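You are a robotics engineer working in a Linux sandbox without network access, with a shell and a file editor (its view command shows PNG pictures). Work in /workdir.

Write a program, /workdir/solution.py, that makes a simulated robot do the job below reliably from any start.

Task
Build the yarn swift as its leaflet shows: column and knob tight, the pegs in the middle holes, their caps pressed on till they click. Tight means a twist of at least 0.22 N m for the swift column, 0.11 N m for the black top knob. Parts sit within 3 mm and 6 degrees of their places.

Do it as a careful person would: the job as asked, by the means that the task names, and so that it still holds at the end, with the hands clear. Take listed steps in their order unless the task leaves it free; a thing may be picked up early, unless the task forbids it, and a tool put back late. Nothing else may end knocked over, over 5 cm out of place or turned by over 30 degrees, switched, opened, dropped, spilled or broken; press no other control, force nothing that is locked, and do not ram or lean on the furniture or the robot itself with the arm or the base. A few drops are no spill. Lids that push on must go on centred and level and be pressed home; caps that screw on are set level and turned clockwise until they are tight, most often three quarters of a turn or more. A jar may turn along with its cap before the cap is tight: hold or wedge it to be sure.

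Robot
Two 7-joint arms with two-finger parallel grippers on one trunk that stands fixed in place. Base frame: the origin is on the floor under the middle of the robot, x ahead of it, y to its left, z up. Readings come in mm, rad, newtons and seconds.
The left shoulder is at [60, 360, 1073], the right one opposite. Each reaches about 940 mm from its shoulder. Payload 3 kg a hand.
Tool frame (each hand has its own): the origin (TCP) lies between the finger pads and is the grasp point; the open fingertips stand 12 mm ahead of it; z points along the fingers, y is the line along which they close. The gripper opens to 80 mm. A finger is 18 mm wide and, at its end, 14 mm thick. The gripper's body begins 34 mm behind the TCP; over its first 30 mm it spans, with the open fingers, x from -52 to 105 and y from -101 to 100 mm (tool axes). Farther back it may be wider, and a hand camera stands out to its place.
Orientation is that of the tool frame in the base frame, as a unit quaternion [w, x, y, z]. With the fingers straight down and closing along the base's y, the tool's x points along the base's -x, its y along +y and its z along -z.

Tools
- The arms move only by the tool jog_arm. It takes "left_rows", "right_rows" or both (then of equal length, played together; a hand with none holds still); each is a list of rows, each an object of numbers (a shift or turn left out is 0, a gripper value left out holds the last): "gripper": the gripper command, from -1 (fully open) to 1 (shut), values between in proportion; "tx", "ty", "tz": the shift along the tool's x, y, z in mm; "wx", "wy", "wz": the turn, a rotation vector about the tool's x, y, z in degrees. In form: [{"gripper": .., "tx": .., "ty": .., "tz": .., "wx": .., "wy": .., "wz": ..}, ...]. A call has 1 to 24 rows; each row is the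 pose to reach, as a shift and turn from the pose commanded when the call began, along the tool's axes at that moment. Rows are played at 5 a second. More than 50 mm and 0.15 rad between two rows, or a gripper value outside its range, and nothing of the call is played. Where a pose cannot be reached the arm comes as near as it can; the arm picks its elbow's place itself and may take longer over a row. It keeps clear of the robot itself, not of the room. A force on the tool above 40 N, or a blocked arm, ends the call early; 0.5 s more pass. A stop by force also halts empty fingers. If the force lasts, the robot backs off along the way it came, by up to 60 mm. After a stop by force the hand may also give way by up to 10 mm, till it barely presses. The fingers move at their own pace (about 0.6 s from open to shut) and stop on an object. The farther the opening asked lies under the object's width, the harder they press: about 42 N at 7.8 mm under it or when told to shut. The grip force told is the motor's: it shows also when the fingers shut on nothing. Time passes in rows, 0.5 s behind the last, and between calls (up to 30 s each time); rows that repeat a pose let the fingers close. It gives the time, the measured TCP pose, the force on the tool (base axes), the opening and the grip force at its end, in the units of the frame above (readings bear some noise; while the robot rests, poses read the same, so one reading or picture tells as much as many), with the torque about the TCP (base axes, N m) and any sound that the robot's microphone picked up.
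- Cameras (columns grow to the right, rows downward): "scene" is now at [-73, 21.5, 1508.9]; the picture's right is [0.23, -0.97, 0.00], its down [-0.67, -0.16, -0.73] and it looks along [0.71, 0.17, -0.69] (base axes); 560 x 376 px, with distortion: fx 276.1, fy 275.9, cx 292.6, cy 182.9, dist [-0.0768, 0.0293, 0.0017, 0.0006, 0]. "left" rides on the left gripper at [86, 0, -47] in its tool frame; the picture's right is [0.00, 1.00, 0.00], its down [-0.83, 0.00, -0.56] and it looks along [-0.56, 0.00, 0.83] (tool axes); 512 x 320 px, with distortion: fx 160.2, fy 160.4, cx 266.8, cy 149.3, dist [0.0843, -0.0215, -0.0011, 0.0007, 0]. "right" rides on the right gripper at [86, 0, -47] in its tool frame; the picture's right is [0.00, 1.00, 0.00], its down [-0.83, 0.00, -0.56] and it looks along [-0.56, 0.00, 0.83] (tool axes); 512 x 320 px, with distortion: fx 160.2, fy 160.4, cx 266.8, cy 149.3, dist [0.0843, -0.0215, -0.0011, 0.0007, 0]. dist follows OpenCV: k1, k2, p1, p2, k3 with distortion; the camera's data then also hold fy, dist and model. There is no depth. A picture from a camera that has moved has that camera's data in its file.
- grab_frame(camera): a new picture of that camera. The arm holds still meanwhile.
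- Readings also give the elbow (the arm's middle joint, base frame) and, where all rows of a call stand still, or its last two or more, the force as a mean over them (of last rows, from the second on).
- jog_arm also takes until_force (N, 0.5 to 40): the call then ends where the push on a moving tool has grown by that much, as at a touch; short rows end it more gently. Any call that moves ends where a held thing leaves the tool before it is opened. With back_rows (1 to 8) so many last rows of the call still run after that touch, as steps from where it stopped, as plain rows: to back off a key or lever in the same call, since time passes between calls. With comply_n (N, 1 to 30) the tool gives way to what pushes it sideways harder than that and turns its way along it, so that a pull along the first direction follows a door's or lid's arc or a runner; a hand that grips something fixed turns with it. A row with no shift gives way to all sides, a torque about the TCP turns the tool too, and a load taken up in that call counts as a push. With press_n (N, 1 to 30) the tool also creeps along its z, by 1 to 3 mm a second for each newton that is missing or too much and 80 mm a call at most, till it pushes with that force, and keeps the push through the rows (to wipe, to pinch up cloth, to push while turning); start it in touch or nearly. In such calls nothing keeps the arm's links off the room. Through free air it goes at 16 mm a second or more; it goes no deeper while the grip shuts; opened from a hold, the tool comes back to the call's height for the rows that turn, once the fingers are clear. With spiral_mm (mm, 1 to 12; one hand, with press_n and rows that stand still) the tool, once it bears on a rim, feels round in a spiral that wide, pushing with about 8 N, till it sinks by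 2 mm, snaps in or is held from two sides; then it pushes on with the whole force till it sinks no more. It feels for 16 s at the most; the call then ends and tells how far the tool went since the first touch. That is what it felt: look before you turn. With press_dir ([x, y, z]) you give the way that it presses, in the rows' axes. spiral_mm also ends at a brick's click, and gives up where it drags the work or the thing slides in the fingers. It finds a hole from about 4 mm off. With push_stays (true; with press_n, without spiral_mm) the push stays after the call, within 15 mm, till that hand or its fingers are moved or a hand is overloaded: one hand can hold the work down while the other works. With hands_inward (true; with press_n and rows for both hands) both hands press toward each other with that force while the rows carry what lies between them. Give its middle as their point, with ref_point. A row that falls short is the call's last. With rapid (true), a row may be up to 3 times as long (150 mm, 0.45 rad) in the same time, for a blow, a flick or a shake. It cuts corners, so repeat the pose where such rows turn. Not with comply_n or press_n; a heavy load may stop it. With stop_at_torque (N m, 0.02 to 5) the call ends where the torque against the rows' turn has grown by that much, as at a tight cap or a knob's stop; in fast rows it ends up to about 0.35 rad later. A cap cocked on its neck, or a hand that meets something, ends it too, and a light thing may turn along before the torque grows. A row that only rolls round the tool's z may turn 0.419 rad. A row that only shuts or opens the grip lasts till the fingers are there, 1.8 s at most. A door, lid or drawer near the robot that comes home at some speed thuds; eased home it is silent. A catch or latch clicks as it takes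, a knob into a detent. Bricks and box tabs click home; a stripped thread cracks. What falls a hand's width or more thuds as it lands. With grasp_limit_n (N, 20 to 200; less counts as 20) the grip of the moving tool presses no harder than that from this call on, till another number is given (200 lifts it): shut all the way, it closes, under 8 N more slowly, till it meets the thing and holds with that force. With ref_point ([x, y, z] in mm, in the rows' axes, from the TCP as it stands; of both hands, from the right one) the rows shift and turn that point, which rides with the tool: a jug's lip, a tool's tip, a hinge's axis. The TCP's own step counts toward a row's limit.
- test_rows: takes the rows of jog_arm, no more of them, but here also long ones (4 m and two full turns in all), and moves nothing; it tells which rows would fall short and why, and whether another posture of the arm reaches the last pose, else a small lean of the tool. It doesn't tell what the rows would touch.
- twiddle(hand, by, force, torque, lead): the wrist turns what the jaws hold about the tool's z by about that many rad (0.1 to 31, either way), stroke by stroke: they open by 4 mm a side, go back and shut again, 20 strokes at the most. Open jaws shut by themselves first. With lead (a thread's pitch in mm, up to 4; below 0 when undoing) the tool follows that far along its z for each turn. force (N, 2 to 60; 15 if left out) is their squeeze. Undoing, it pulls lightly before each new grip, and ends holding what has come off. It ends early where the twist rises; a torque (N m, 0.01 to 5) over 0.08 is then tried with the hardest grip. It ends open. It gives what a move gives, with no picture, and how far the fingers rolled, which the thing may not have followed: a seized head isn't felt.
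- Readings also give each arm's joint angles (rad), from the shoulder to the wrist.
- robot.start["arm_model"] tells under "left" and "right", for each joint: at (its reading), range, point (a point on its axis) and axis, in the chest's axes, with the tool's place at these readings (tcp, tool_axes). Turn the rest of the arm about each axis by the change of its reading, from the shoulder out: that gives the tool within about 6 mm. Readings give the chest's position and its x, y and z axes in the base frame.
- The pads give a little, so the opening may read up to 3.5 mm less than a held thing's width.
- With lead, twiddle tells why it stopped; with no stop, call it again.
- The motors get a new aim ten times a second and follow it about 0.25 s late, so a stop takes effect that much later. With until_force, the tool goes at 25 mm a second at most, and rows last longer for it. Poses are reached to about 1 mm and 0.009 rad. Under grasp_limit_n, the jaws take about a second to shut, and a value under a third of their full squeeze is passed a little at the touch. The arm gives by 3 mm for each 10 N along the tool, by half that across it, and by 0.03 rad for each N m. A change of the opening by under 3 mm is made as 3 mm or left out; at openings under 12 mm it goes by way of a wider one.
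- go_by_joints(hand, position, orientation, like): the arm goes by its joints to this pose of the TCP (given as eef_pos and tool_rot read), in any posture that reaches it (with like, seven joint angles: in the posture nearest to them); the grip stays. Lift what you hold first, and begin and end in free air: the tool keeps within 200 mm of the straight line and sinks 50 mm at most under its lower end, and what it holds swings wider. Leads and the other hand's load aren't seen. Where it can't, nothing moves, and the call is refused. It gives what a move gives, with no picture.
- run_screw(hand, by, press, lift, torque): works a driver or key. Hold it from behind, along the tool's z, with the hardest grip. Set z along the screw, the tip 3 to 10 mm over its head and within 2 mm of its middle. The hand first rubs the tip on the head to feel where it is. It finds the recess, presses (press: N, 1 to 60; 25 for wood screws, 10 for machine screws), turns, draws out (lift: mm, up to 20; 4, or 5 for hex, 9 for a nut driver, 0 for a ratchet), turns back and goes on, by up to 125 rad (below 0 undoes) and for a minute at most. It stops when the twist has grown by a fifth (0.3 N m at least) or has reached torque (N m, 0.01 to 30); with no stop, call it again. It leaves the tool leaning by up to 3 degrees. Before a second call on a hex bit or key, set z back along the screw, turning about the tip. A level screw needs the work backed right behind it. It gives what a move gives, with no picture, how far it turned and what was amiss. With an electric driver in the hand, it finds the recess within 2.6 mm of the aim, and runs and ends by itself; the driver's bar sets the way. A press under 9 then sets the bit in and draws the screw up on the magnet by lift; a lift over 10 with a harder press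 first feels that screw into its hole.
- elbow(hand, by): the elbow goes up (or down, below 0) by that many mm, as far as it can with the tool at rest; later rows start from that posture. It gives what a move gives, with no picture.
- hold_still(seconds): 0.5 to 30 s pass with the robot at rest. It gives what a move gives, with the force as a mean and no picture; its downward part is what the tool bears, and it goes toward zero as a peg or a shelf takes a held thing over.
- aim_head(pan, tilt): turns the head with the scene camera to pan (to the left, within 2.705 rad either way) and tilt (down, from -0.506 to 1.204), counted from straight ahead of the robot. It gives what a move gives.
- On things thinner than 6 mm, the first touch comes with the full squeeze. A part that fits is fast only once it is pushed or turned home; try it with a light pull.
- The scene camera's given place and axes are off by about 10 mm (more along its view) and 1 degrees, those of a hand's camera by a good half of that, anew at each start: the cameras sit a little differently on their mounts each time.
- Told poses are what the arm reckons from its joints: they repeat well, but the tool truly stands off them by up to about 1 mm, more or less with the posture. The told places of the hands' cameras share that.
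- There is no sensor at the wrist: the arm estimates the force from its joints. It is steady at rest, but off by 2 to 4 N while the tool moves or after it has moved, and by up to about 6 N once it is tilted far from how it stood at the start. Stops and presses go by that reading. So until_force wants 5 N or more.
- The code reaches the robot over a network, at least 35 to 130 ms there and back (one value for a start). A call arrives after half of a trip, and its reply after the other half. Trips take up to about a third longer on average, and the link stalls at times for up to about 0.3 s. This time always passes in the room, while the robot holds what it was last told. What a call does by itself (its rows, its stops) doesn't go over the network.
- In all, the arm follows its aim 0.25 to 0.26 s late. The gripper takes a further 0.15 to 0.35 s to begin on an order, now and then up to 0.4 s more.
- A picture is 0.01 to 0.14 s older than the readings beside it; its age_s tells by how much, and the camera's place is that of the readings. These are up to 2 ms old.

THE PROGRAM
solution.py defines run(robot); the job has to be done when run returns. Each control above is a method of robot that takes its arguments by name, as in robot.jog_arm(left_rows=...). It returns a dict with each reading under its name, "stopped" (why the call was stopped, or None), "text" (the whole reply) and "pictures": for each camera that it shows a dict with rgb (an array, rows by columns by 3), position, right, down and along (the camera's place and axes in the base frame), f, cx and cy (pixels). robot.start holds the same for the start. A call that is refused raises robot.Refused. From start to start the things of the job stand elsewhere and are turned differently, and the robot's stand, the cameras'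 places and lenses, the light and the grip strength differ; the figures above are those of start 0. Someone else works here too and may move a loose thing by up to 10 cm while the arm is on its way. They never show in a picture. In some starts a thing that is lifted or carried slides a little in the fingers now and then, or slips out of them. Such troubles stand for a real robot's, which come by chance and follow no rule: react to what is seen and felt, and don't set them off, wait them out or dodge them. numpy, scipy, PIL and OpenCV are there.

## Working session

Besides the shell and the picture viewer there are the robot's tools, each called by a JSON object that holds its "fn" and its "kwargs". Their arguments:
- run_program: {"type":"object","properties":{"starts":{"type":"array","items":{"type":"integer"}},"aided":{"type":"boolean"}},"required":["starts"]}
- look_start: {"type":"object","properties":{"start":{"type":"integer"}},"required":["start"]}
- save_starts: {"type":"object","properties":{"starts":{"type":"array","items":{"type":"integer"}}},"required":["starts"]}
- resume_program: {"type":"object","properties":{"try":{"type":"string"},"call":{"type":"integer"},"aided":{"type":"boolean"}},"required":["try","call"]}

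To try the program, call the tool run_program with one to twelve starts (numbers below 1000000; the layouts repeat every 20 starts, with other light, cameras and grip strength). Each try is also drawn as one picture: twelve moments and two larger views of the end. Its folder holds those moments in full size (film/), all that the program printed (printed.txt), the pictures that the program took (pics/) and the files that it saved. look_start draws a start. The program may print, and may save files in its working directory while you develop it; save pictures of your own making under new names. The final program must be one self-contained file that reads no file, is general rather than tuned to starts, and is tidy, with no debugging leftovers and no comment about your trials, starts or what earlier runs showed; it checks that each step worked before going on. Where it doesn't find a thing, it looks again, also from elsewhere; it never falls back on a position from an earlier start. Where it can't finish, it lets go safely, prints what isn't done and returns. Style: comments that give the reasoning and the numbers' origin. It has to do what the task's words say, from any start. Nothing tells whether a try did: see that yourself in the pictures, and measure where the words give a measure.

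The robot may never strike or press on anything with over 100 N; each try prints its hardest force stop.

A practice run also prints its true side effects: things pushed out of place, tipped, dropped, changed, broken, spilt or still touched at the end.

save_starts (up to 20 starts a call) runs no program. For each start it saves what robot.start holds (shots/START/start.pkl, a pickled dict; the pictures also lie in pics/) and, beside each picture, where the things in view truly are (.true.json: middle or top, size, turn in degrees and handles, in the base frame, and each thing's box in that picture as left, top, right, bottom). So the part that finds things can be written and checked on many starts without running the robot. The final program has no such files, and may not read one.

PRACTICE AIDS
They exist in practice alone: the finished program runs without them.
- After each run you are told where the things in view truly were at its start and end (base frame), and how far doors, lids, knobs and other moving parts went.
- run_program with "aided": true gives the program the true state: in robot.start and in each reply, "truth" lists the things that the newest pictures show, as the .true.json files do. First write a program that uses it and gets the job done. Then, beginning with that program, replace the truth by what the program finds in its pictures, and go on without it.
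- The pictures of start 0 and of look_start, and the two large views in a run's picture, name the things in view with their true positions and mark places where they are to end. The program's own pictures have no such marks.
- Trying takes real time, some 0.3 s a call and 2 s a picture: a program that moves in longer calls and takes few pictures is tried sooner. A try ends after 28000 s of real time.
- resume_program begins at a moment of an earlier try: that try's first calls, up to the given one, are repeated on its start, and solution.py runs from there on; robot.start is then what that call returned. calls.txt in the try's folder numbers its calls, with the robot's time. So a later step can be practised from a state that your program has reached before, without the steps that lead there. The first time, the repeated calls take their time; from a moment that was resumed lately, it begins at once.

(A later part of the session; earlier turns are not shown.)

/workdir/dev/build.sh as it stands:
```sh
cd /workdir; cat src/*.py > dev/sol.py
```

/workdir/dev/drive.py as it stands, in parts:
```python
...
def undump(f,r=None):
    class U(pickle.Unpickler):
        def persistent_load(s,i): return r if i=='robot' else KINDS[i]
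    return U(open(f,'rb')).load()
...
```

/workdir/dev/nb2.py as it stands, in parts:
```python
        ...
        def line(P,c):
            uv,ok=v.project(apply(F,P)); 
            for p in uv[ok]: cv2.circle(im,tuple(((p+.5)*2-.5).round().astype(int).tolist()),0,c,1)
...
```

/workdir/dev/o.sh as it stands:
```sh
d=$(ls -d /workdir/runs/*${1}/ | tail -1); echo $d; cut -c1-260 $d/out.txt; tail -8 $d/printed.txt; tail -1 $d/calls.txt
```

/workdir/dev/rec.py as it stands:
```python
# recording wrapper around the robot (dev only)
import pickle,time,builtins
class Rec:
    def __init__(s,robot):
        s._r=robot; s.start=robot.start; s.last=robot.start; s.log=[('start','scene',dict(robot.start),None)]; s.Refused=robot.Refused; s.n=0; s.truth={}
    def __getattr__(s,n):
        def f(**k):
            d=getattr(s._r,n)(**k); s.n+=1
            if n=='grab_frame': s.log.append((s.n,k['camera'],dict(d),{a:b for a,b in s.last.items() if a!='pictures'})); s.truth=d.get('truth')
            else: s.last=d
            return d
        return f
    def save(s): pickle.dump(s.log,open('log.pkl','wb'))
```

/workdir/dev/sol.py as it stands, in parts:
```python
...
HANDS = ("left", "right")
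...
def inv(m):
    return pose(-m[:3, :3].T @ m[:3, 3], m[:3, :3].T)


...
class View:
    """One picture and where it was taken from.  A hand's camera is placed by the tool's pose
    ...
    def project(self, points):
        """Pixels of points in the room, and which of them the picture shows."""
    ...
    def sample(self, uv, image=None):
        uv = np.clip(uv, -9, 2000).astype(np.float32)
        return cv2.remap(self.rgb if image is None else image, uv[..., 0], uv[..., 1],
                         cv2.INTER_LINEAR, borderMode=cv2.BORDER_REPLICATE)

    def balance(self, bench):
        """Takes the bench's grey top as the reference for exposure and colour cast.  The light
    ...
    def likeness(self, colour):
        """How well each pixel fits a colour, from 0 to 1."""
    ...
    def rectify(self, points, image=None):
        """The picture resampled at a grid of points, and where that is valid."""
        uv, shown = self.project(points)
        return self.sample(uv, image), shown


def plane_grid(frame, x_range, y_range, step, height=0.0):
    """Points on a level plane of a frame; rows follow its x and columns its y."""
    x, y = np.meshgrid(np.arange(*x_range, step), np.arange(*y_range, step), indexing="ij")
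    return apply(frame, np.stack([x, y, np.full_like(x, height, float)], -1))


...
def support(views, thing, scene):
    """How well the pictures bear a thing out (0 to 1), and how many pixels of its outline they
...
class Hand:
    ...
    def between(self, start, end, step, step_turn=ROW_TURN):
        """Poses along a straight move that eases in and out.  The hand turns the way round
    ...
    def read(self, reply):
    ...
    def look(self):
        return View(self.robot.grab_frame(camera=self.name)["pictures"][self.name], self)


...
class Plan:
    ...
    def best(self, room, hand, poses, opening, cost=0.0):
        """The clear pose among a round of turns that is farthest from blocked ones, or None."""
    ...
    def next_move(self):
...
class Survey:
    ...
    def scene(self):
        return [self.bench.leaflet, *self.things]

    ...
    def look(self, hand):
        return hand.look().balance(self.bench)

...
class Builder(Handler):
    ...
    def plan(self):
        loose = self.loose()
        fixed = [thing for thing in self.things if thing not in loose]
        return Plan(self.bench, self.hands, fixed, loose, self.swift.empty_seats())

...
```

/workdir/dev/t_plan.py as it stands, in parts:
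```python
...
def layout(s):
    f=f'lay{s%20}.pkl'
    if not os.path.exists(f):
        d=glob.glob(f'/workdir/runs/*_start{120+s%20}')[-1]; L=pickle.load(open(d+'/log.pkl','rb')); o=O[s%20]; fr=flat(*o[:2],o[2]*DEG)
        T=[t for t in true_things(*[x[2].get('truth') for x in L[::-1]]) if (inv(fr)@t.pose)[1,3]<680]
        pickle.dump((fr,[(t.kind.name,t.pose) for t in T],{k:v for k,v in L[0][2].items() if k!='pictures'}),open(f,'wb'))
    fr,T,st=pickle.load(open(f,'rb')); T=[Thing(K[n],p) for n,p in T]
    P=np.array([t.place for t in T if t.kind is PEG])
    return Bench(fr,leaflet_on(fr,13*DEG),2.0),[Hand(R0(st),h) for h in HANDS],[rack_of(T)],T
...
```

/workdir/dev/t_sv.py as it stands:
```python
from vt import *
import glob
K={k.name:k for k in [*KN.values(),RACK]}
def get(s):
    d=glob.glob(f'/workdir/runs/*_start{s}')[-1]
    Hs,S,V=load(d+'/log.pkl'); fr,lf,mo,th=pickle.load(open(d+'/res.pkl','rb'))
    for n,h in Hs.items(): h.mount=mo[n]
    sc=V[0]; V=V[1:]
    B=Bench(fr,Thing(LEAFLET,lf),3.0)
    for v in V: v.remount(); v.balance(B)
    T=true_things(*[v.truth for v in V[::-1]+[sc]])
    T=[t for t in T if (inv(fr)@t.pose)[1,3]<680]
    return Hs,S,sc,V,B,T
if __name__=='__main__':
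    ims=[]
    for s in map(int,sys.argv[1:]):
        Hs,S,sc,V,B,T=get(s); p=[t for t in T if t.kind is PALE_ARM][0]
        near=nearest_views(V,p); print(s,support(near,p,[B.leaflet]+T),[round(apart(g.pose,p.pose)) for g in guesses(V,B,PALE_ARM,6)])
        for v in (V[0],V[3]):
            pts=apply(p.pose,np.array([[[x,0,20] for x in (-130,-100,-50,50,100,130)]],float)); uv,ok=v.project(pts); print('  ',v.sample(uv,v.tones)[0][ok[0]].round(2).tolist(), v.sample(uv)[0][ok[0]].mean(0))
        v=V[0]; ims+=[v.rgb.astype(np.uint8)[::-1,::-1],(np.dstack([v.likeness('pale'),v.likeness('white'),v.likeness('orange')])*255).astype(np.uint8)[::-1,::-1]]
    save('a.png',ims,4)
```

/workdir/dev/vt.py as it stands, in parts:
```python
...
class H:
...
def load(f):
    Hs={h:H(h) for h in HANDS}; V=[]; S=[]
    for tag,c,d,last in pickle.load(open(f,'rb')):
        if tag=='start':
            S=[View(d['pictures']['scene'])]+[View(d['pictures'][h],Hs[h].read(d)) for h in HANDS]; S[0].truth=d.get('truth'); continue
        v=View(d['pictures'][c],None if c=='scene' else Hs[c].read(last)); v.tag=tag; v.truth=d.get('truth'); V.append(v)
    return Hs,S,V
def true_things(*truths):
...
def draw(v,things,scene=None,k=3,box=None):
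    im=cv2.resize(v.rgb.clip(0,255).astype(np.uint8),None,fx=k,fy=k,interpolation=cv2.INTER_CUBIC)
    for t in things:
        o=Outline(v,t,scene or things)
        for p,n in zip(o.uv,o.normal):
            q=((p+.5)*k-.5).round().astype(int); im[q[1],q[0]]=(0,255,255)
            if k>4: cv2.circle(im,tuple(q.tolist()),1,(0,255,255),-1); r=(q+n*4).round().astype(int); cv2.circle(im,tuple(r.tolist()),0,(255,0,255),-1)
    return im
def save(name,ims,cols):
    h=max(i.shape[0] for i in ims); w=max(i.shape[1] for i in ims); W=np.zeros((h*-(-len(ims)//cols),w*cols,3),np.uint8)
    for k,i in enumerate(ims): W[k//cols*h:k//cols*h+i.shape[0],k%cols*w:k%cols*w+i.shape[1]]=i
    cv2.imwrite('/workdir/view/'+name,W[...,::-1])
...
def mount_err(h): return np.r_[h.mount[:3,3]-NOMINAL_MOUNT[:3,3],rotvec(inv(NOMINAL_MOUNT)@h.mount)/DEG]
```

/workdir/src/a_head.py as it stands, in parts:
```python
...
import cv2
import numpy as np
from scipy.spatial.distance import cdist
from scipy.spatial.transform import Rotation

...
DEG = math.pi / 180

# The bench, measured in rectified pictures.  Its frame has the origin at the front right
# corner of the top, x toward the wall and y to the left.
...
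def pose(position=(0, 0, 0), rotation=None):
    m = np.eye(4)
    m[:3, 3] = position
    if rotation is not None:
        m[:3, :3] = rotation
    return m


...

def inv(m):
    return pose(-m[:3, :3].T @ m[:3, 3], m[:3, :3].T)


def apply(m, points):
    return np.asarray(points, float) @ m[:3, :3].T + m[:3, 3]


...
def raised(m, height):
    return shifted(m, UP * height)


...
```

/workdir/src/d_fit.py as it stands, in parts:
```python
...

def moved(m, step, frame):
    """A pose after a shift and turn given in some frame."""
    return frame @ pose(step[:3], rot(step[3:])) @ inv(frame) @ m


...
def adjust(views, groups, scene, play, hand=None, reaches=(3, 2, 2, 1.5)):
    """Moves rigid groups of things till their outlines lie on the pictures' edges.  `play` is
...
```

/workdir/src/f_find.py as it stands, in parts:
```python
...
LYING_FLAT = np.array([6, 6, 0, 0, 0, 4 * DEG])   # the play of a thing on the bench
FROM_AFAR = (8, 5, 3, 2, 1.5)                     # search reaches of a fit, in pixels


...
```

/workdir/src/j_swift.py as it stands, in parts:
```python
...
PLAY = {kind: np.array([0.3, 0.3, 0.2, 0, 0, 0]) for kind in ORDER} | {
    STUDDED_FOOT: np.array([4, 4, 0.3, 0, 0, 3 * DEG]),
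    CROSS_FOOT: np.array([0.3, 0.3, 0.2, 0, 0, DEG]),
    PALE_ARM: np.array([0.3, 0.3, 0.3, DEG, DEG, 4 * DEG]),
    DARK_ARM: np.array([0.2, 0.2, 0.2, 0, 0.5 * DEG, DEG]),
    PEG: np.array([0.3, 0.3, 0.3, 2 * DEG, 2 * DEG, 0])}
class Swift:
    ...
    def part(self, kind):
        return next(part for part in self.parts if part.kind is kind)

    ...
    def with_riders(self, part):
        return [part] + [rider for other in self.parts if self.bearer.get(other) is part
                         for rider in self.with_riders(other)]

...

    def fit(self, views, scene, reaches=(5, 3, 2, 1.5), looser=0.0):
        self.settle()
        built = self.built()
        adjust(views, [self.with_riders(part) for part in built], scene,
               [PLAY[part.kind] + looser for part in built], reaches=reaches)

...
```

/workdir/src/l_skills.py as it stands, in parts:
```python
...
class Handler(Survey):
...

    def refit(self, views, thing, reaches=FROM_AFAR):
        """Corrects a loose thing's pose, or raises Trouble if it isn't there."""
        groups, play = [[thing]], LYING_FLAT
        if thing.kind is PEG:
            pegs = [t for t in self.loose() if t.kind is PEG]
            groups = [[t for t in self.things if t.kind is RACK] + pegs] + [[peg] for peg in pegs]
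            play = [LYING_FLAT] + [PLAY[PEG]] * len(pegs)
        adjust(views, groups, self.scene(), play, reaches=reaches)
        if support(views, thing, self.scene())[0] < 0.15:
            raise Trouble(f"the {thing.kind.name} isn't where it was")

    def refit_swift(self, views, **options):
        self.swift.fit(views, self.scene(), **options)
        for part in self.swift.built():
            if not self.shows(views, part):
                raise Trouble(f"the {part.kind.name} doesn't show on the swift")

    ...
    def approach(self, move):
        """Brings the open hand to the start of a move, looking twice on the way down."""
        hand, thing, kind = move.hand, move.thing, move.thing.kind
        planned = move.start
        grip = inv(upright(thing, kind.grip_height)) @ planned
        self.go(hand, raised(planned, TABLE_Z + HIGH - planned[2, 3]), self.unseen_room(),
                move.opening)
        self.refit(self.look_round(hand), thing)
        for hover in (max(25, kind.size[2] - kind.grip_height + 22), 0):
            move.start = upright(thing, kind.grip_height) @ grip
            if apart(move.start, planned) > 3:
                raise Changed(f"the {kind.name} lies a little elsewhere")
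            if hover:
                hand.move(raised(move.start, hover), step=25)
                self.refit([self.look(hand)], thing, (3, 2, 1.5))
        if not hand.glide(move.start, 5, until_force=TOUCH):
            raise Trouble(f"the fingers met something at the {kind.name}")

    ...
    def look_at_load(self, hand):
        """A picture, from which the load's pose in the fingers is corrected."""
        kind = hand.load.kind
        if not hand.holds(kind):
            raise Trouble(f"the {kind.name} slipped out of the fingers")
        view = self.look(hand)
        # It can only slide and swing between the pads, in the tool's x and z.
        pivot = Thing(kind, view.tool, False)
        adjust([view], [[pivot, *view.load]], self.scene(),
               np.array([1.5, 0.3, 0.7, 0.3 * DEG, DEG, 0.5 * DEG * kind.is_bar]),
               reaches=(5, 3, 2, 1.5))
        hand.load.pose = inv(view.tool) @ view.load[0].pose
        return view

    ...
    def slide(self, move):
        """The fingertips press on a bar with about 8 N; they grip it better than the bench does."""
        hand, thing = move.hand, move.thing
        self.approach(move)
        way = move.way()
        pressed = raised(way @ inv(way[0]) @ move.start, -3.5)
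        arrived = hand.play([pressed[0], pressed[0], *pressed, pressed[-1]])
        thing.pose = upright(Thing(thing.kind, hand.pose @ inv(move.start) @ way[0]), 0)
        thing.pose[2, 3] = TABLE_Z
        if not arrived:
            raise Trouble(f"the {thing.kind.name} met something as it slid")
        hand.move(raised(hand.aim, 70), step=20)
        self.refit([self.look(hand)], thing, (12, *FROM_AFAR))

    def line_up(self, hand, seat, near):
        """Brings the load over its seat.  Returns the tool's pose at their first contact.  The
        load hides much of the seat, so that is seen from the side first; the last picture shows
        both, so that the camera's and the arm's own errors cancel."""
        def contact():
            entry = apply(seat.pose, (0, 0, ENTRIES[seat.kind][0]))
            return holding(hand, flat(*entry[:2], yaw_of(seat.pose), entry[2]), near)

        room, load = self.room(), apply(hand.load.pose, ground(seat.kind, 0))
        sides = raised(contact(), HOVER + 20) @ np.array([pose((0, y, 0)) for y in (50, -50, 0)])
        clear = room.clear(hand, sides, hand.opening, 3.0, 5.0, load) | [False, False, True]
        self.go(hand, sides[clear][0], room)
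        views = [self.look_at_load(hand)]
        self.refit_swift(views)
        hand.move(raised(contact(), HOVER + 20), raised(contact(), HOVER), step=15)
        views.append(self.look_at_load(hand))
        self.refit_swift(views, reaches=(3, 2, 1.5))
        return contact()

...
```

View /workdir/runs/027_start146/film.png

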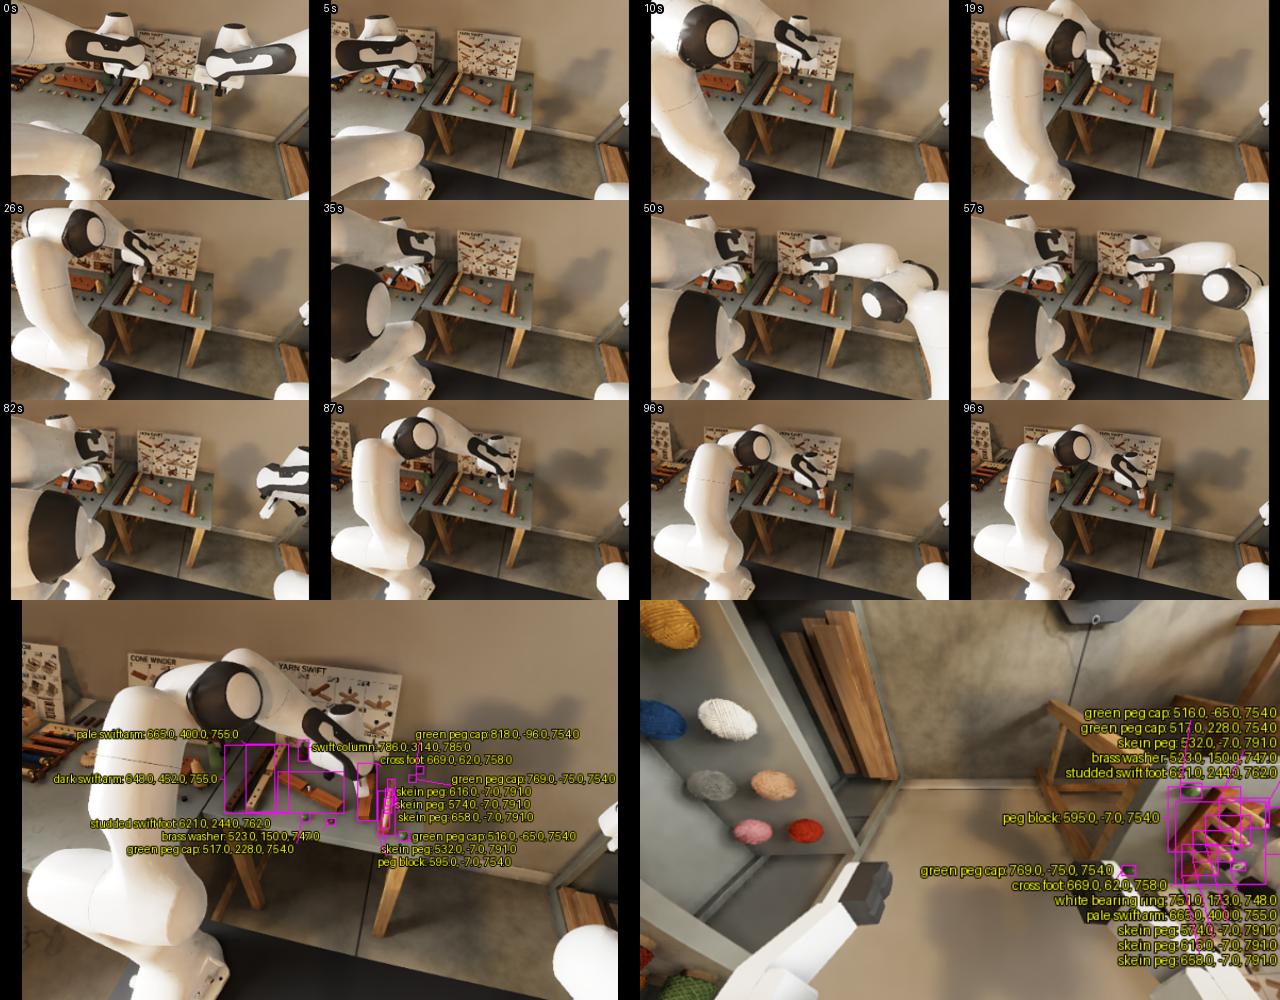

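```bash
cd /workdir/dev && cat > t_run.py <<'E'
from drive import *
import glob,builtins
print=builtins.print
def rundir(s): return sorted(glob.glob(f'/workdir/runs/*{s}*'))[-1]
def state(s,n='fail'): return undump(rundir(s)+f'/state_{n}.pkl')[0]
def views(s,B,ns):
    out=[]
    for tag,c,d,last in pickle.load(open(rundir(s)+'/log.pkl','rb')):
        if tag in ns:
            h=H(c).read(last); h.mount=B.hands[HANDS.index(c)].mount; v=View(d['pictures'][c],h).balance(B.bench); v.truth=d.get('truth'); v.n=tag; out.append(v)
    return out
def piclist(s): return [(t,c) for t,c,_,_ in pickle.load(open(rundir(s)+'/log.pkl','rb'))]
E
python3 - <<'E'
from t_run import *
B=state(146); h=B.hands[0]; print(h.aim,h.pose,h.text[-500:]); print(piclist(146)); print([mount_err(x) for x in B.hands])
print(inv(h.aim)@h.between(h.aim,raised(h.aim,70),20)[0])
B=state(146,33); V=views(146,B,range(34,42)); T=true_things(*[v.truth for v in V])
save('a.png',[draw(v,T,k=2) for v in V],1)
E
```

```text
[[ -0.     0.02   0.   675.11]
 [  0.     0.01  -0.    85.11]
 [ -0.26   0.    -0.97 778.42]
 [  0.     0.     0.     1.  ]] [[ -0.28   0.96   0.07 674.6 ]
 [  0.93   0.29  -0.25  84.2 ]
 [ -0.26  -0.01  -0.97 779.1 ]
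 [  0.     0.     0.     1.  ]] f_pos: [359.4, -469.8, 1039.5]
right_tool_rot: [0.001, 0.0, 1.0, -0.002]
right_ft_force: [0.8, 1.4, 1.3]
right_wrist_torque: [-0.17, 0.06, -0.14]
right_opening: 80.0
right_grip_force: 0.0
right_joint angles: [-0.679, -0.745, 0.323, 2.798, 0.246, 1.073, -0.557]
right_elbow: [-44.9, -240.9, 1357.9]
left joints allow a turn about the tool's z of: [3.316, -3.665]
chest position: [-0.1, -0.0, 1072.9]
chest axes: [[1.0, 0.0, 0.0001], [0.0, 1.0, 0.0], [-0.0001, 0.0, 1.0]]
head pan, tilt: [0.227, 0.796]
[('start', 'scene'), (3, 'scene'), (5, 'left'), (7, 'left'), (9, 'left'), (11, 'left'), (13, 'left'), (15, 'left'), (17, 'left'), (21, 'right'), (23, 'right'), (25, 'right'), (27, 'right'), (29, 'right'), (31, 'right'), (33, 'right'), (37, 'left'), (39, 'left')]
[array([-6.96, -0.61, 16.01,  0.2 ,  0.79, -0.19]), array([-4.31, -1.34,  3.93, -0.06, -0.35,  0.59])]
[[ 0.   -0.    0.26 -2.26]
 [-0.02  0.01  0.    0.  ]
 [-0.    0.    0.97 -8.45]
 [ 0.    0.    0.    1.  ]]
```

View /workdir/view/a.png

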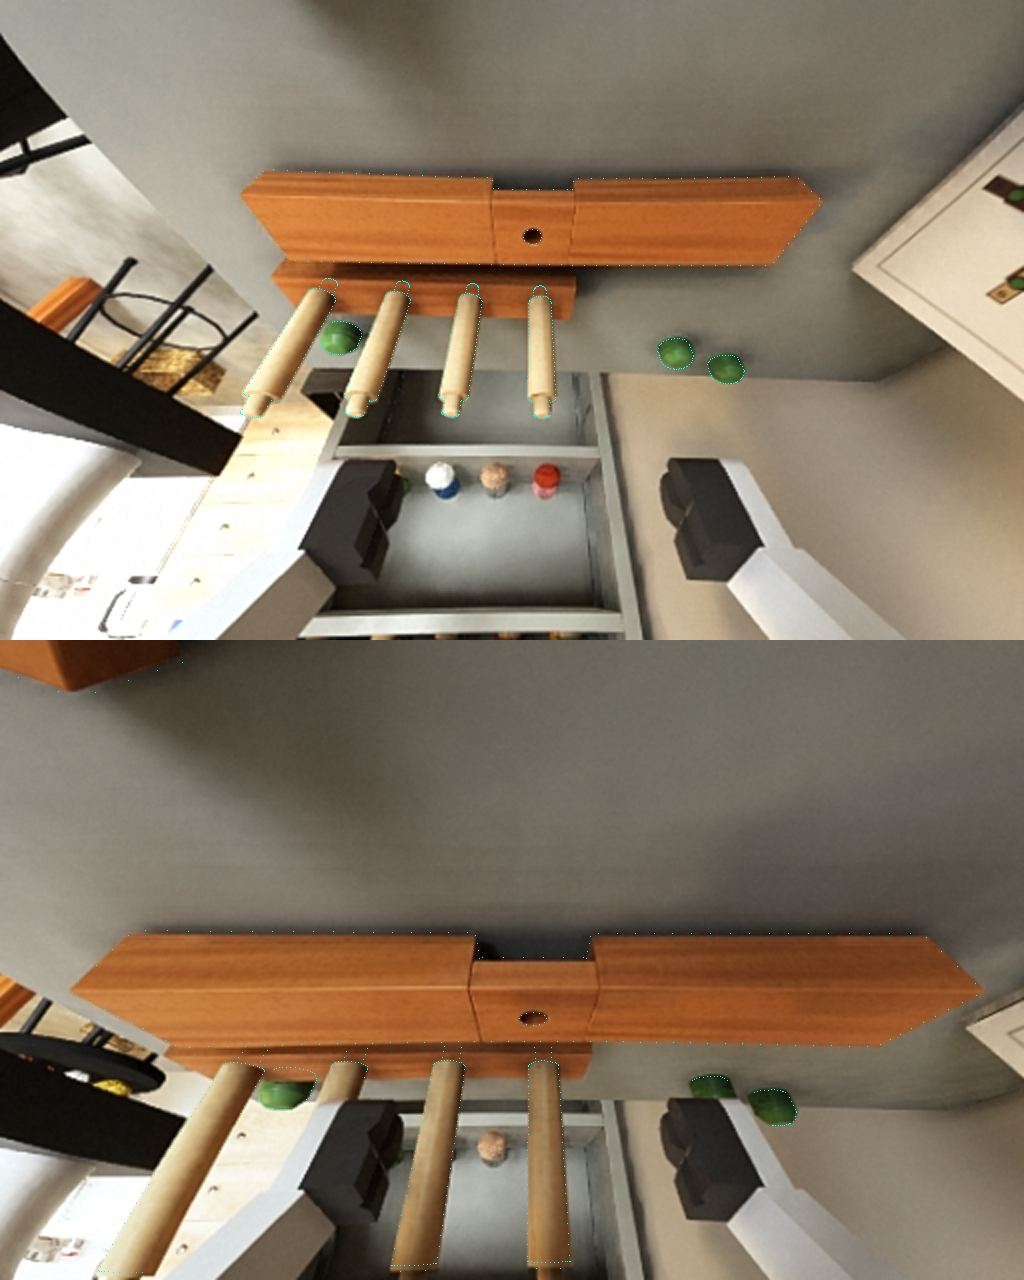

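```bash
cd /workdir/dev && python3 - <<'E'
from t_run import *
B=state(146,33); m=B.plan().next_move(); w=m.way(); print(m.thing.pose,m.target.pose,m.start,w[-1],(w@inv(w[0])@m.start)[-1],sep='\n')
V=views(146,B,range(34,42)); T=true_things(*[v.truth for v in V])
t=[x for x in T if x.kind is CROSS_FOOT][0]; sc=[x for x in B.scene() if x.kind is not CROSS_FOOT]
for v in V:
    print(support([v],t,sc)); pts=apply(t.pose,np.array([[[x,0,22] for x in (-100,-50,50,100)]],float)); print(v.sample(v.project(pts)[0],v.tones)[0])
save('a.png',[(np.dstack([v.likeness('orange'),v.likeness('pale'),v.likeness('green')])*255).astype(np.uint8) for v in V],2)
E
```

```text
[[  1.    -0.03   0.   650.98]
 [  0.03   1.     0.    45.51]
 [  0.     0.     1.   745.  ]
 [  0.     0.     0.     1.  ]]
[[  0.96  -0.29   0.   675.11]
 [  0.29   0.96   0.    85.11]
 [  0.     0.     1.   745.  ]
 [  0.     0.     0.     1.  ]]
[[ -0.03   1.     0.01 650.58]
 [  0.96   0.03  -0.26  57.3 ]
 [ -0.26   0.    -0.97 781.92]
 [  0.     0.     0.     1.  ]]
[[  0.96  -0.29   0.   675.11]
 [  0.29   0.96   0.    85.11]
 [  0.     0.     1.   745.  ]
 [  0.     0.     0.     1.  ]]
[[ -0.28   0.96   0.08 671.68]
 [  0.92   0.29  -0.25  96.37]
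 [ -0.26   0.    -0.97 781.92]
 [  0.     0.     0.     1.  ]]
(np.float64(0.6893193602136782), np.float64(110.00556102446858))
[[ 0.48  0.61 -0.27]
 [ 0.49  0.58 -0.02]
 [ 0.56  0.61 -0.22]
 [ 0.53  0.59 -0.19]]
(np.float64(0.32806832554703147), np.float64(154.383335741105))
[[ 0.42  0.55 -0.33]
 [ 0.48  0.55 -0.1 ]
 [ 0.53  0.52 -0.27]
 [ 0.52  0.52 -0.2 ]]
```

View /workdir/view/a.png

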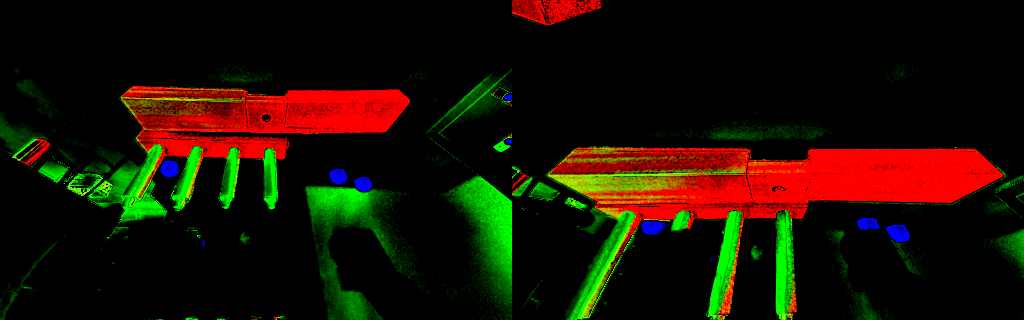

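```bash
cd /workdir && python3 - <<'E'
p='src/a_head.py'; s=open(p).read()
s=s.replace('''def inv(m):
    return pose(-m[:3, :3].T @ m[:3, 3], m[:3, :3].T)


''','')
s=s.replace("import numpy as np\n","import numpy as np\nfrom numpy.linalg import inv\n")
open(p,'w').write(s)
p='src/d_fit.py'; s=open(p).read()
s=s.replace('''def moved(m, step, frame):''','''def best_fit(views, groups, scene, play, schedules):
    """Tries several series of reaches and keeps the fit that the pictures bear out best.  The
    long reaches go by colour, which can mislead when the start was good already."""
    things = list(dict.fromkeys(itertools.chain(*groups)))
    before, fits = [thing.pose for thing in things], []
    for reaches in schedules:
        for thing, m in zip(things, before):
            thing.pose = m
        adjust(views, groups, scene, play, reaches=reaches)
        fits.append((sum(support(views, thing, scene)[0] for thing in things if thing.present),
                     [thing.pose for thing in things]))
    for thing, m in zip(things, max(fits, key=lambda fit: fit[0])[1]):
        thing.pose = m


def moved(m, step, frame):''')
open(p,'w').write(s)
p='src/f_find.py'; s=open(p).read()
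s=s.replace('''FROM_AFAR = (8, 5, 3, 2, 1.5)                     # search reaches of a fit, in pixels
''','''FROM_AFAR, FROM_NEAR = (8, 5, 3, 2, 1.5), (3, 3, 2, 1.5)    # search reaches of a fit, in pixels
''')
open(p,'w').write(s)
p='src/j_swift.py'; s=open(p).read()
s=s.replace('''    def fit(self, views, scene, reaches=(5, 3, 2, 1.5), looser=0.0):''','''    def fit(self, views, scene, schedules=(FROM_NEAR, FROM_AFAR), looser=0.0):''')
s=s.replace('''        adjust(views, [self.with_riders(part) for part in built], scene,
               [PLAY[part.kind] + looser for part in built], reaches=reaches)''','''        best_fit(views, [self.with_riders(part) for part in built], scene,
                 [PLAY[part.kind] + looser for part in built], schedules)''')
open(p,'w').write(s)
p='src/l_skills.py'; s=open(p).read()
s=s.replace("def refit(self, views, thing, reaches=FROM_AFAR):","def refit(self, views, thing):")
s=s.replace("        adjust(views, groups, self.scene(), play, reaches=reaches)\n","        best_fit(views, groups, self.scene(), play, (FROM_NEAR, FROM_AFAR, (16, 12, *FROM_AFAR)))\n")
s=s.replace("self.refit([self.look(hand)], thing, (3, 2, 1.5))","self.refit([self.look(hand)], thing)")
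s=s.replace("self.refit([self.look(hand)], thing, (12, *FROM_AFAR))","self.refit([self.look(hand)], thing)")
s=s.replace("self.refit_swift(views, reaches=(3, 2, 1.5))","self.refit_swift(views, schedules=[FROM_NEAR])")
s=s.replace('''        adjust([view], [[pivot, *view.load]], self.scene(),
               np.array([1.5, 0.3, 0.7, 0.3 * DEG, DEG, 0.5 * DEG * kind.is_bar]),
               reaches=(5, 3, 2, 1.5))''','''        best_fit([view], [[pivot, *view.load]], self.scene(),
                 np.array([1.5, 0.3, 0.7, 0.3 * DEG, DEG, 0.5 * DEG * kind.is_bar]),
                 (FROM_NEAR, FROM_AFAR))''')
open(p,'w').write(s)
E
sh dev/build.sh
```

```text
(no output)
```

{"fn": "run_program", "kwargs": {"starts": [146], "aided": true}}

```text
start 146: the program ran to its end; ended at 598 s after 391 calls; force stops 1, the hardest at 40 N; side effects: ys foot is still touched; picture: runs/028_start146/film.png
truly, at the start (base frame, mm): studded swift foot middle [621.0, 244.0, 762.0], turned -112.0 degrees; cross foot middle [651.0, 46.0, 756.0], turned 2.0 degrees; white bearing ring middle [751.0, 173.0, 748.0], turned 9.0 degrees; brass washer middle [523.0, 150.0, 747.0], turned -179.0 degrees; pale swift arm middle [665.0, 400.0, 755.0], turned 0.0 degrees; dark swift arm middle [648.0, 452.0, 755.0], turned -4.0 degrees; skein peg middle [532.0, -7.0, 791.0], turned -90.0 degrees; skein peg middle [574.0, -7.0, 791.0], turned -90.0 degrees; skein peg middle [616.0, -7.0, 791.0], turned -90.0 degrees; skein peg middle [658.0, -7.0, 791.0], turned -90.0 degrees; swift column middle [786.0, 314.0, 785.0], turned -133.0 degrees; black top knob middle [758.0, 235.0, 757.0], turned -28.0 degrees; green peg cap middle [517.0, 228.0, 754.0], turned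 -42.0 degrees; green peg cap middle [516.0, -65.0, 754.0], turned -82.0 degrees; green peg cap middle [769.0, -75.0, 754.0], turned 59.0 degrees; green peg cap middle [818.0, -96.0, 754.0], turned -134.0 degrees
truly, at the end (base frame, mm): studded swift foot middle [646.0, 196.0, 762.0], turned -135.0 degrees; cross foot middle [668.0, 61.0, 756.0], turned 1.0 degrees; white bearing ring middle [751.0, 173.0, 748.0], turned 9.0 degrees; brass washer middle [496.0, 164.0, 747.0], turned -179.0 degrees; pale swift arm middle [665.0, 400.0, 755.0], turned 0.0 degrees; dark swift arm middle [648.0, 452.0, 755.0], turned -4.0 degrees; skein peg middle [532.0, -7.0, 791.0], turned -90.0 degrees; skein peg middle [574.0, -7.0, 791.0], turned -90.0 degrees; skein peg middle [616.0, -7.0, 791.0], turned -90.0 degrees; skein peg middle [658.0, -7.0, 791.0], turned -90.0 degrees; black top knob middle [738.0, -15.0, 757.0], turned -28.0 degrees; green peg cap middle [497.0, 225.0, 754.0], turned -42.0 degrees; green peg cap middle [516.0, -65.0, 754.0], turned -82.0 degrees; green peg cap middle [769.0, -75.0, 754.0], turned 59.0 degrees; green peg cap middle [697.0, -75.0, 754.0], turned -133.0 degrees; peg block middle [595.0, -7.0, 754.0], turned -90.0 degrees
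```

```bash
cd /workdir && sh dev/o.sh
```

```text
/workdir/runs/028_start146/
prepared cpu 27 17 things; site [180.0 320.0 45.0]
#33 t=61 l slide cross foot t15 185,170>209,209
   refit cross d[0.1 -0.2 0.0] y0.1 0.72/109
   refit cross d[0.1 -1.6 0.0] y0.1 0.57/152
     glide z 36.7 lag -0.2 F[1.6 0.7 1.2] op 64.0  
   refit cross d[20.0 -0.7 0.0] y-0.2 0.34/108
#43 t=99 l slide cross foot t15 207,171>209,209
   refit cross d[14.4 0.2 0.0] y-0.2 0.40/110
#46 t=102 l slide cross foot t15 201,172>209,209
   refit cross d[0.5 -0.0 0.0] y-0.2 0.71/109
#48 t=103 l slide cross foot t15 188,171>209,209
   refit cross d[0.5 0.0 0.0] y-0.2 0.71/109
   refit cross d[0.3 -1.4 0.0] y-0.2 0.56/151
     glide z 37.1 lag 0.2 F[0.7 0.0 1.3] op 64.0  
   refit cross d[17.7 0.2 0.0] y-0.3 0.33/109
#56 t=115 l slide cross foot t15 206,171>209,209
   refit cross d[0.4 0.6 0.0] y-0.3 0.71/109
#59 t=118 l slide cross foot t15 188,171>209,209
   refit cross d[0.5 0.9 0.0] y-0.2 0.71/109
   refit cross d[0.2 -0.9 0.0] y-0.3 0.52/152
     glide z 37.2 lag 0.3 F[1.6 0.9 1.4] op 64.0  
   refit cross d[23.6 -0.5 0.0] y-0.3 0.32/108
#67 t=130 l slide cross foot t15 213,171>209,209
   refit cross d[16.7 0.0 0.0] y-0.4 0.39/109
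#70 t=133 l slide cross foot t15 206,171>209,209
   refit cross d[0.2 -0.4 0.0] y-0.3 0.71/109
#72 t=134 l slide cross foot t15 189,171>209,209
   refit cross d[0.5 -0.3 0.0] y-0.3 0.72/109
   refit cross d[1.0 -1.9 0.0] y-0.3 0.57/152
     glide z 37.5 lag 0.6 F[1.7 -0.1 1.7] op 64.0  
   refit cross d[19.7 -0.3 0.0] y-0.4 0.33/108
#80 t=146 l slide cross foot t15 209,171>209,209
   refit cross d[0.3 -0.2 0.0] y-0.3 0.70/108
#83 t=149 l slide cross foot t15 189,171>209,209
   refit cross d[0.2 -0.5 0.0] y-0.3 0.72/109
   refit cross d[0.5 -1.7 0.0] y-0.2 0.54/152
     glide z 36.8 lag -0.1 F[0.9 0.9 1.6] op 64.0  
   refit cross d[14.1 -0.5 0.0] y0.3 0.36/109
#91 t=161 l slide cross foot t15 206,172>209,209
   refit cross d[0.6 0.4 0.0] y0.5 0.72/109
#94 t=164 l slide cross foot t15 193,173>209,209
   refit cross d[0.2 0.9 0.0] y0.5 0.71/109
   refit cross d[0.3 -0.8 0.0] y0.4 0.57/152
     glide z 37.4 lag 0.5 F[1.9 -0.6 1.1] op 64.0  
   refit cross d[11.9 0.1 0.0] y0.4 0.33/112
#102 t=175 l slide cross foot t15 204,172>209,209
   refit cross d[0.9 0.5 0.0] y0.4 0.71/109
#105 t=179 l slide cross foot t15 193,173>209,209
   refit cross d[0.3 0.5 0.0] y0.4 0.72/109
   refit cross d[0.8 -1.1 0.0] y0.4 0.55/151
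     glide z 36.8 lag -0.1 F[3.0 -0.3 1.0] op 64.0  
   refit cross d[22.2 -0.4 0.0] y0.4 0.35/109
#113 t=191 l slide cross foot t15 215,173>209,209
   refit cross d[15.4 0.6 0.0] y0.3 0.38/109
#116 t=194 l slide cross foot t15 208,174>209,209
   refit cross d[0.9 -0.0 0.0] y0.3 0.71/109
#118 t=195 l slide cross foot t15 194,173>209,209
   refit cross d[0.5 0.1 0.0] y0.3 0.74/109
   refit cross d[0.1 -1.3 0.0] y0.4 0.53/152
     glide z 37.1 lag 0.2 F[0.6 -0.7 1.0] op 64.0  
   refit cross d[11.3 -0.2 0.0] y0.2 0.35/110
#126 t=207 l slide cross foot t15 204,173>209,209
   refit cross d[0.5 -0.3 0.0] y0.3 0.72/109
#129 t=210 l slide cross foot t15 194,173>209,209
   refit cross d[1.1 -0.2 0.0] y0.2 0.71/109
   refit cross d[0.5 -1.3 0.0] y0.3 0.57/151
     glide z 37.1 lag 0.2 F[1.4 -1.1 1.9] op 64.0  
   refit cross d[14.0 -0.6 0.0] y0.3 0.36/109
#137 t=222 l slide cross foot t15 208,173>209,209
   refit cross d[-0.1 -0.4 0.0] y0.3 0.71/109
#140 t=225 l slide cross foot t15 194,173>209,209
   refit cross d[-0.4 -0.2 0.0] y0.3 0.72/109
   refit cross d[-0.5 -1.3 0.0] y0.3 0.51/152
     glide z 37.4 lag 0.5 F[0.9 0.5 1.5] op 64.0  
   refit cross d[9.7 -0.6 0.0] y0.4 0.34/110
#148 t=237 l slide cross foot t15 204,173>209,209
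   refit cross d[-0.1 -0.6 0.0] y0.3 0.70/109
#151 t=240 l slide cross foot t15 194,173>209,209
   refit cross d[-0.4 -0.3 0.0] y0.3 0.73/109
   refit cross d[-0.2 -1.2 0.0] y0.4 0.54/152
     glide z 37.0 lag 0.1 F[0.2 0.2 1.0] op 64.0  
   refit cross d[15.0 -0.4 0.0] y-0.0 0.36/109
#159 t=252 l slide cross foot t15 209,173>209,209
   refit cross d[0.9 0.2 0.0] y0.2 0.72/109
#162 t=255 l slide cross foot t15 195,174>209,209
   refit cross d[0.7 0.0 0.0] y0.2 0.73/109
   refit cross d[1.1 -1.0 0.0] y0.1 0.53/151
     glide z 36.9 lag -0.0 F[2.4 -1.0 0.9] op 64.0  
   refit cross d[-0.2 -0.2 0.0] y-0.2 0.60/111
#170 t=267 l slide cross foot t15 196,174>209,209
   refit cross d[-0.7 0.3 0.0] y-0.2 0.72/109
   refit cross d[-0.6 -0.9 0.0] y-0.2 0.55/152
     glide z 36.8 lag -0.1 F[1.7 -0.4 1.9] op 64.0  
   refit cross d[-0.1 -0.6 0.0] y-0.3 0.62/111
#179 t=280 l slide cross foot t15 196,174>209,209
   refit cross d[-0.2 0.5 0.0] y-0.3 0.74/109
   refit cross d[-0.4 -0.7 0.0] y-0.4 0.52/152
     glide z 37.1 lag 0.2 F[1.1 -0.1 1.6] op 64.0  
   refit cross d[13.1 -0.7 0.0] y0.6 0.35/110
#188 t=294 l slide cross foot t15 209,175>209,209
   refit cross d[0.3 -0.4 0.0] y0.6 0.73/109
#191 t=297 l slide cross foot t15 196,175>209,209
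   refit cross d[0.7 0.0 0.0] y0.5 0.72/109
   refit cross d[0.1 -1.3 0.0] y0.7 0.52/152
     glide z 36.4 lag -0.5 F[2.3 -0.8 1.0] op 64.0  
   refit cross d[-0.5 -0.7 0.0] y0.3 0.63/112
#199 t=309 l slide cross foot t15 198,176>209,209
   refit cross d[-0.2 -0.2 0.0] y0.3 0.73/109
   refit cross d[-0.5 -1.1 0.0] y0.2 0.52/152
     glide z 36.8 lag -0.1 F[1.5 0.1 1.5] op 64.0  
   refit cross d[-0.3 -0.4 0.0] y0.1 0.63/112
#208 t=323 l slide cross foot t15 198,176>209,209
   refit cross d[-0.2 0.3 0.0] y0.2 0.71/110
   refit cross d[-0.6 -0.9 0.0] y0.2 0.50/152
     glide z 36.8 lag -0.1 F[1.8 0.1 1.2] op 64.0  
   refit cross d[-1.0 -0.7 0.0] y0.2 0.61/112
#217 t=336 l slide cross foot t15 197,176>209,209
   refit cross d[-0.2 0.5 0.0] y0.3 0.73/109
   refit cross d[-0.5 -1.0 0.0] y0.3 0.56/151
     glide z 36.8 lag -0.1 F[2.4 0.1 2.3] op 64.0  
   refit cross d[0.0 -0.3 0.0] y0.1 0.63/112
#226 t=350 l slide cross foot t15 199,177>209,209
   refit cross d[-0.3 -0.2 0.0] y-0.0 0.70/109
   refit cross d[-0.5 -1.1 0.0] y0.0 0.49/152
     glide z 36.8 lag -0.1 F[1.4 -0.8 0.7] op 64.0  
   refit cross d[-0.7 -0.3 0.0] y-0.0 0.63/113
#235 t=364 l slide cross foot t15 198,177>209,209
   refit cross d[-0.4 0.4 0.0] y0.0 0.69/109
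   refit cross d[-0.4 -0.6 0.0] y-0.1 0.49/152
     glide z 36.9 lag -0.0 F[1.6 -0.3 1.6] op 64.0  
   refit cross d[-0.2 -0.0 0.0] y-0.1 0.63/112
#244 t=377 l slide cross foot t15 199,177>209,209
   refit cross d[-0.1 0.3 0.0] y-0.0 0.72/109
   refit cross d[0.2 -1.1 0.0] y-0.1 0.58/152
     glide z 36.6 lag -0.3 F[1.6 0.2 1.9] op 64.0  
   refit cross d[0.2 -0.5 0.0] y-0.1 0.63/112
#253 t=391 l slide cross foot t15 199,178>209,209
   refit cross d[0.5 0.1 0.0] y-0.1 0.70/109
   refit cross d[0.4 -1.9 0.0] y-0.2 0.53/151
     glide z 37.3 lag 0.4 F[1.6 0.2 1.9] op 64.0  
   refit cross d[0.1 -0.5 0.0] y-0.1 0.61/113
#262 t=404 l slide cross foot t15 199,178>209,209
   refit cross d[0.4 0.1 0.0] y-0.1 0.71/109
   refit cross d[0.3 -1.5 0.0] y0.1 0.56/152
     glide z 37.3 lag 0.4 F[0.9 -1.1 1.0] op 64.0  
   refit cross d[0.7 -0.3 0.0] y-0.1 0.61/113
#271 t=418 l slide cross foot t15 200,178>209,209
   refit cross d[0.3 0.1 0.0] y-0.0 0.71/109
   refit cross d[-0.0 -1.3 0.0] y0.0 0.53/152
     glide z 37.2 lag 0.3 F[0.3 -0.7 2.6] op 64.0  
   refit cross d[0.5 0.1 0.0] y-0.0 0.62/113
#280 t=431 l slide cross foot t15 200,178>209,209
   refit cross d[0.6 0.2 0.0] y-0.1 0.70/109
   refit cross d[-0.0 -1.0 0.0] y-0.0 0.55/152
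     glide z 37.4 lag 0.5 F[1.9 -0.1 1.8] op 64.0  
   refit cross d[0.4 -0.2 0.0] y-0.0 0.62/113
#289 t=445 l slide cross foot t15 199,178>209,209
   refit cross d[0.1 0.8 0.0] y-0.1 0.71/109
   refit cross d[0.7 -1.4 0.0] y-0.0 0.50/151
     glide z 36.9 lag -0.0 F[1.9 -0.6 2.5] op 64.0  
   refit cross d[-0.4 -0.8 0.0] y-0.1 0.63/113
#298 t=458 l slide cross foot t15 200,179>209,209
   refit cross d[0.1 -0.4 0.0] y-0.3 0.71/109
   refit cross d[0.3 -1.6 0.0] y-0.3 0.55/152
     glide z 37.0 lag 0.1 F[0.2 -1.0 1.8] op 64.0  
   refit cross d[0.2 -0.2 0.0] y0.3 0.63/114
#307 t=472 l carry brass washer t0 58,274>30,290
   refit brass d[0.9 0.5 0.0] 0.49/42
   refit brass d[0.9 0.4 0.0] 0.48/77
     glide z 12.5 lag 0.0 F[0.7 -0.9 4.0] op 38.0  
   load brass d[-0.1 0.4 0.6] in hand [4.4 0.3 11.9] 0.68/60
     glide z 12.4 lag 1.1 F[2.1 -1.6 5.7] op 21.9  
   refit brass d[0.2 0.8 0.0] 0.55/72
#322 t=491 l carry black knob t0 293,360>270,110
   refit black d[0.2 1.1 0.0] 0.53/44
   refit black d[0.1 1.1 0.0] 0.47/84
     glide z 21.5 lag -0.5 F[0.2 -0.9 1.9] op 45.8  
   load black d[-1.7 -0.3 1.2] in hand [2.2 0.3 19.9] 0.34/66
     glide z 21.8 lag 2.3 F[-0.4 0.0 4.6] op 30.2  
   refit black d[0.0 0.4 0.0] 0.38/78
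#337 t=512 r carry green cap t8 351,28>229,50
   refit green d[-0.4 -0.1 0.0] 0.42/32
   refit green d[-1.0 0.1 0.0] 0.45/70
     glide z 13.6 lag -0.0 F[0.2 0.7 1.5] op 37.8  
   load green d[-2.1 0.3 1.3] in hand [2.7 -0.1 12.2] 0.47/52
     glide z 13.4 lag 1.4 F[-0.4 2.3 3.0] op 23.0  
   refit green d[-0.4 -0.1 0.0] 0.47/65
#353 t=538 l carry green cap t0 51,352>29,350
   refit green d[-0.0 0.7 0.0] 0.40/33
   refit green d[-0.1 0.9 0.0] 0.46/72
     glide z 13.0 lag 0.0 F[0.5 -0.9 3.0] op 38.4  
   load green d[-1.5 0.4 1.4] t0/1 in hand [1.6 0.1 11.9] 0.46/51
     glide z 12.9 lag 0.0 F[0.6 -0.9 2.8] op 22.6 stopped in row 8:  
   refit green d[-0.6 0.2 0.0] 0.46/66
#369 t=563 l mount studded foot t0 155,369>179,319
   refit studd d[-0.0 0.7 0.0] y0.2 0.63/117
   refit studd d[0.1 -0.1 0.0] y0.2 0.62/190
     glide z 14.6 lag -0.4 F[0.9 -0.7 2.2] op 49.8  
   load studd d[-0.4 -0.4 0.5] y0.3 t0/1 in hand [-0.8 0.2 14.3] 0.51/117
     glide z 14.7 lag 0.9 F[1.5 -0.8 4.7] op 35.5  
   swift studd d[-0.0 -0.3 0.1] y-0.1 0.60/185
#384 t=585 l slide cross foot t0 200,180>209,209
   refit cross d[0.1 0.4 0.0] y0.2 0.73/102
   refit cross d[1.0 -0.6 0.0] y0.2 0.63/139
     glide z 35.3 lag 0.3 F[-0.4 0.0 2.4] op 63.6  
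#391 Traceback (most recent call last):
  File "/workdir/dev/drive.py", line 77, in drive
    dump((B,r.n),'state_%d.pkl'%r.n); B.step()
                                      ~~~~~~^^
  File "/workdir/dev/sol.py", line 2005, in step
    {"mount": self.mount, "carry": self.carry, "slide": self.slide}[move.how](move)
    ~~~~~~~~~~~~~~~~~~~~~~~~~~~~~~~~~~~~~~~~~~~~~~~~~~~~~~~~~~~~~~~~~~~~~~~~~^^^^^^
  File "/workdir/dev/drive.py", line 40, in g
    out=f(s,*a,**k)
  File "/workdir/dev/sol.py", line 1806, in slide
    raise Trouble(f"the {thing.kind.name} met something as it slid")
sol.Trouble: the cross foot met something as it slid

391 597.9 s jog_arm
```

```bash
cd /workdir/dev && python3 - <<'E'
from t_run import *
B=state(146); h=B.hands[0]; print(h.pose,h.text[:900]); 
B=state(146,384); m=B.plan().next_move(); print(m.start,m.end,[t.place for t in B.things if t.kind is PEG])
E
ls ../runs/028_start146/film | tail -3
```

```text
[[ -0.19   0.98  -0.02 707.9 ]
 [  0.98   0.19  -0.01  83.7 ]
 [ -0.    -0.02  -1.   778.7 ]
 [  0.     0.     0.     1.  ]] time_s: 597.9
left_eef_pos: [707.9, 83.7, 778.7]
left_tool_rot: [-0.004, 0.636, 0.772, -0.007]
left_ft_force: [1.2, -1.2, 2.8]
left_wrist_torque: [0.06, 0.13, 0.01]
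left_opening: 63.6
left_grip_force: 0.1
left_joint angles: [0.442, 0.88, -0.049, 1.51, 0.072, 0.763, -1.021]
left_elbow: [329.1, 237.0, 1210.9]
right_eef_pos: [359.9, -469.7, 1041.2]
right_tool_rot: [0.001, 0.001, 1.0, -0.001]
right_ft_force: [0.4, 2.4, -0.1]
right_wrist_torque: [-0.31, 0.05, -0.04]
right_opening: 38.0
right_grip_force: 0.1
right_joint angles: [-0.668, -0.742, 0.312, 2.793, 0.237, 1.077, -0.546]
right_elbow: [-46.1, -244.0, 1359.0]
left joints allow a turn about the tool's z of: [2.967, -3.491]
chest position: [0.0, -0.1, 1072.9]
chest axes: [[1.0, 0.0, 0.0], [0.0, 1.0, 0.0001], [0.0, -0.0001, 1.0]]
head pan, tilt: [0.227, 0.796]
stops so far: 1, the hardest at 40 N
stopped in row 18 (left hand): the force on
[[  0.01   1.     0.   702.22]
 [  1.    -0.01   0.    55.41]
 [  0.     0.    -1.   780.  ]
 [  0.     0.     0.     1.  ]] [[ -0.25   0.97   0.   710.34]
 [  0.97   0.25   0.    94.03]
 [  0.     0.    -1.   780.  ]
 [  0.     0.     0.     1.  ]] [array([657.92,  -7.41, 751.  ]), array([615.83,  -7.28, 751.  ]), array([573.72,  -7.32, 751.  ]), array([531.66,  -7.16, 751.  ])]
09_411s.png
10_510s.png
11_598s.png
```

```bash
cd /workdir/dev && python3 - <<'E'
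from t_sv import *
ims=[]
for s in (122,127):
    Hs,S,sc,V,B,T=get(s); ims.append(cv2.resize(V[0].rgb.astype(np.uint8)[::-1,::-1],None,fx=1.5,fy=1.5))
    im,ok=V[0].rectify(plane_grid(B.frame,(-60,340),(560,900),0.85)); im=im.astype(np.uint8)[::-1,::-1].copy(); 
    for x in (0,50,100,200): cv2.line(im,(0,int((340-x)/.85)),(8,int((340-x)/.85)),(255,0,0),2)
    ims.append(im)
save('a.png',ims,2)
E
```

```text
(no output)
```

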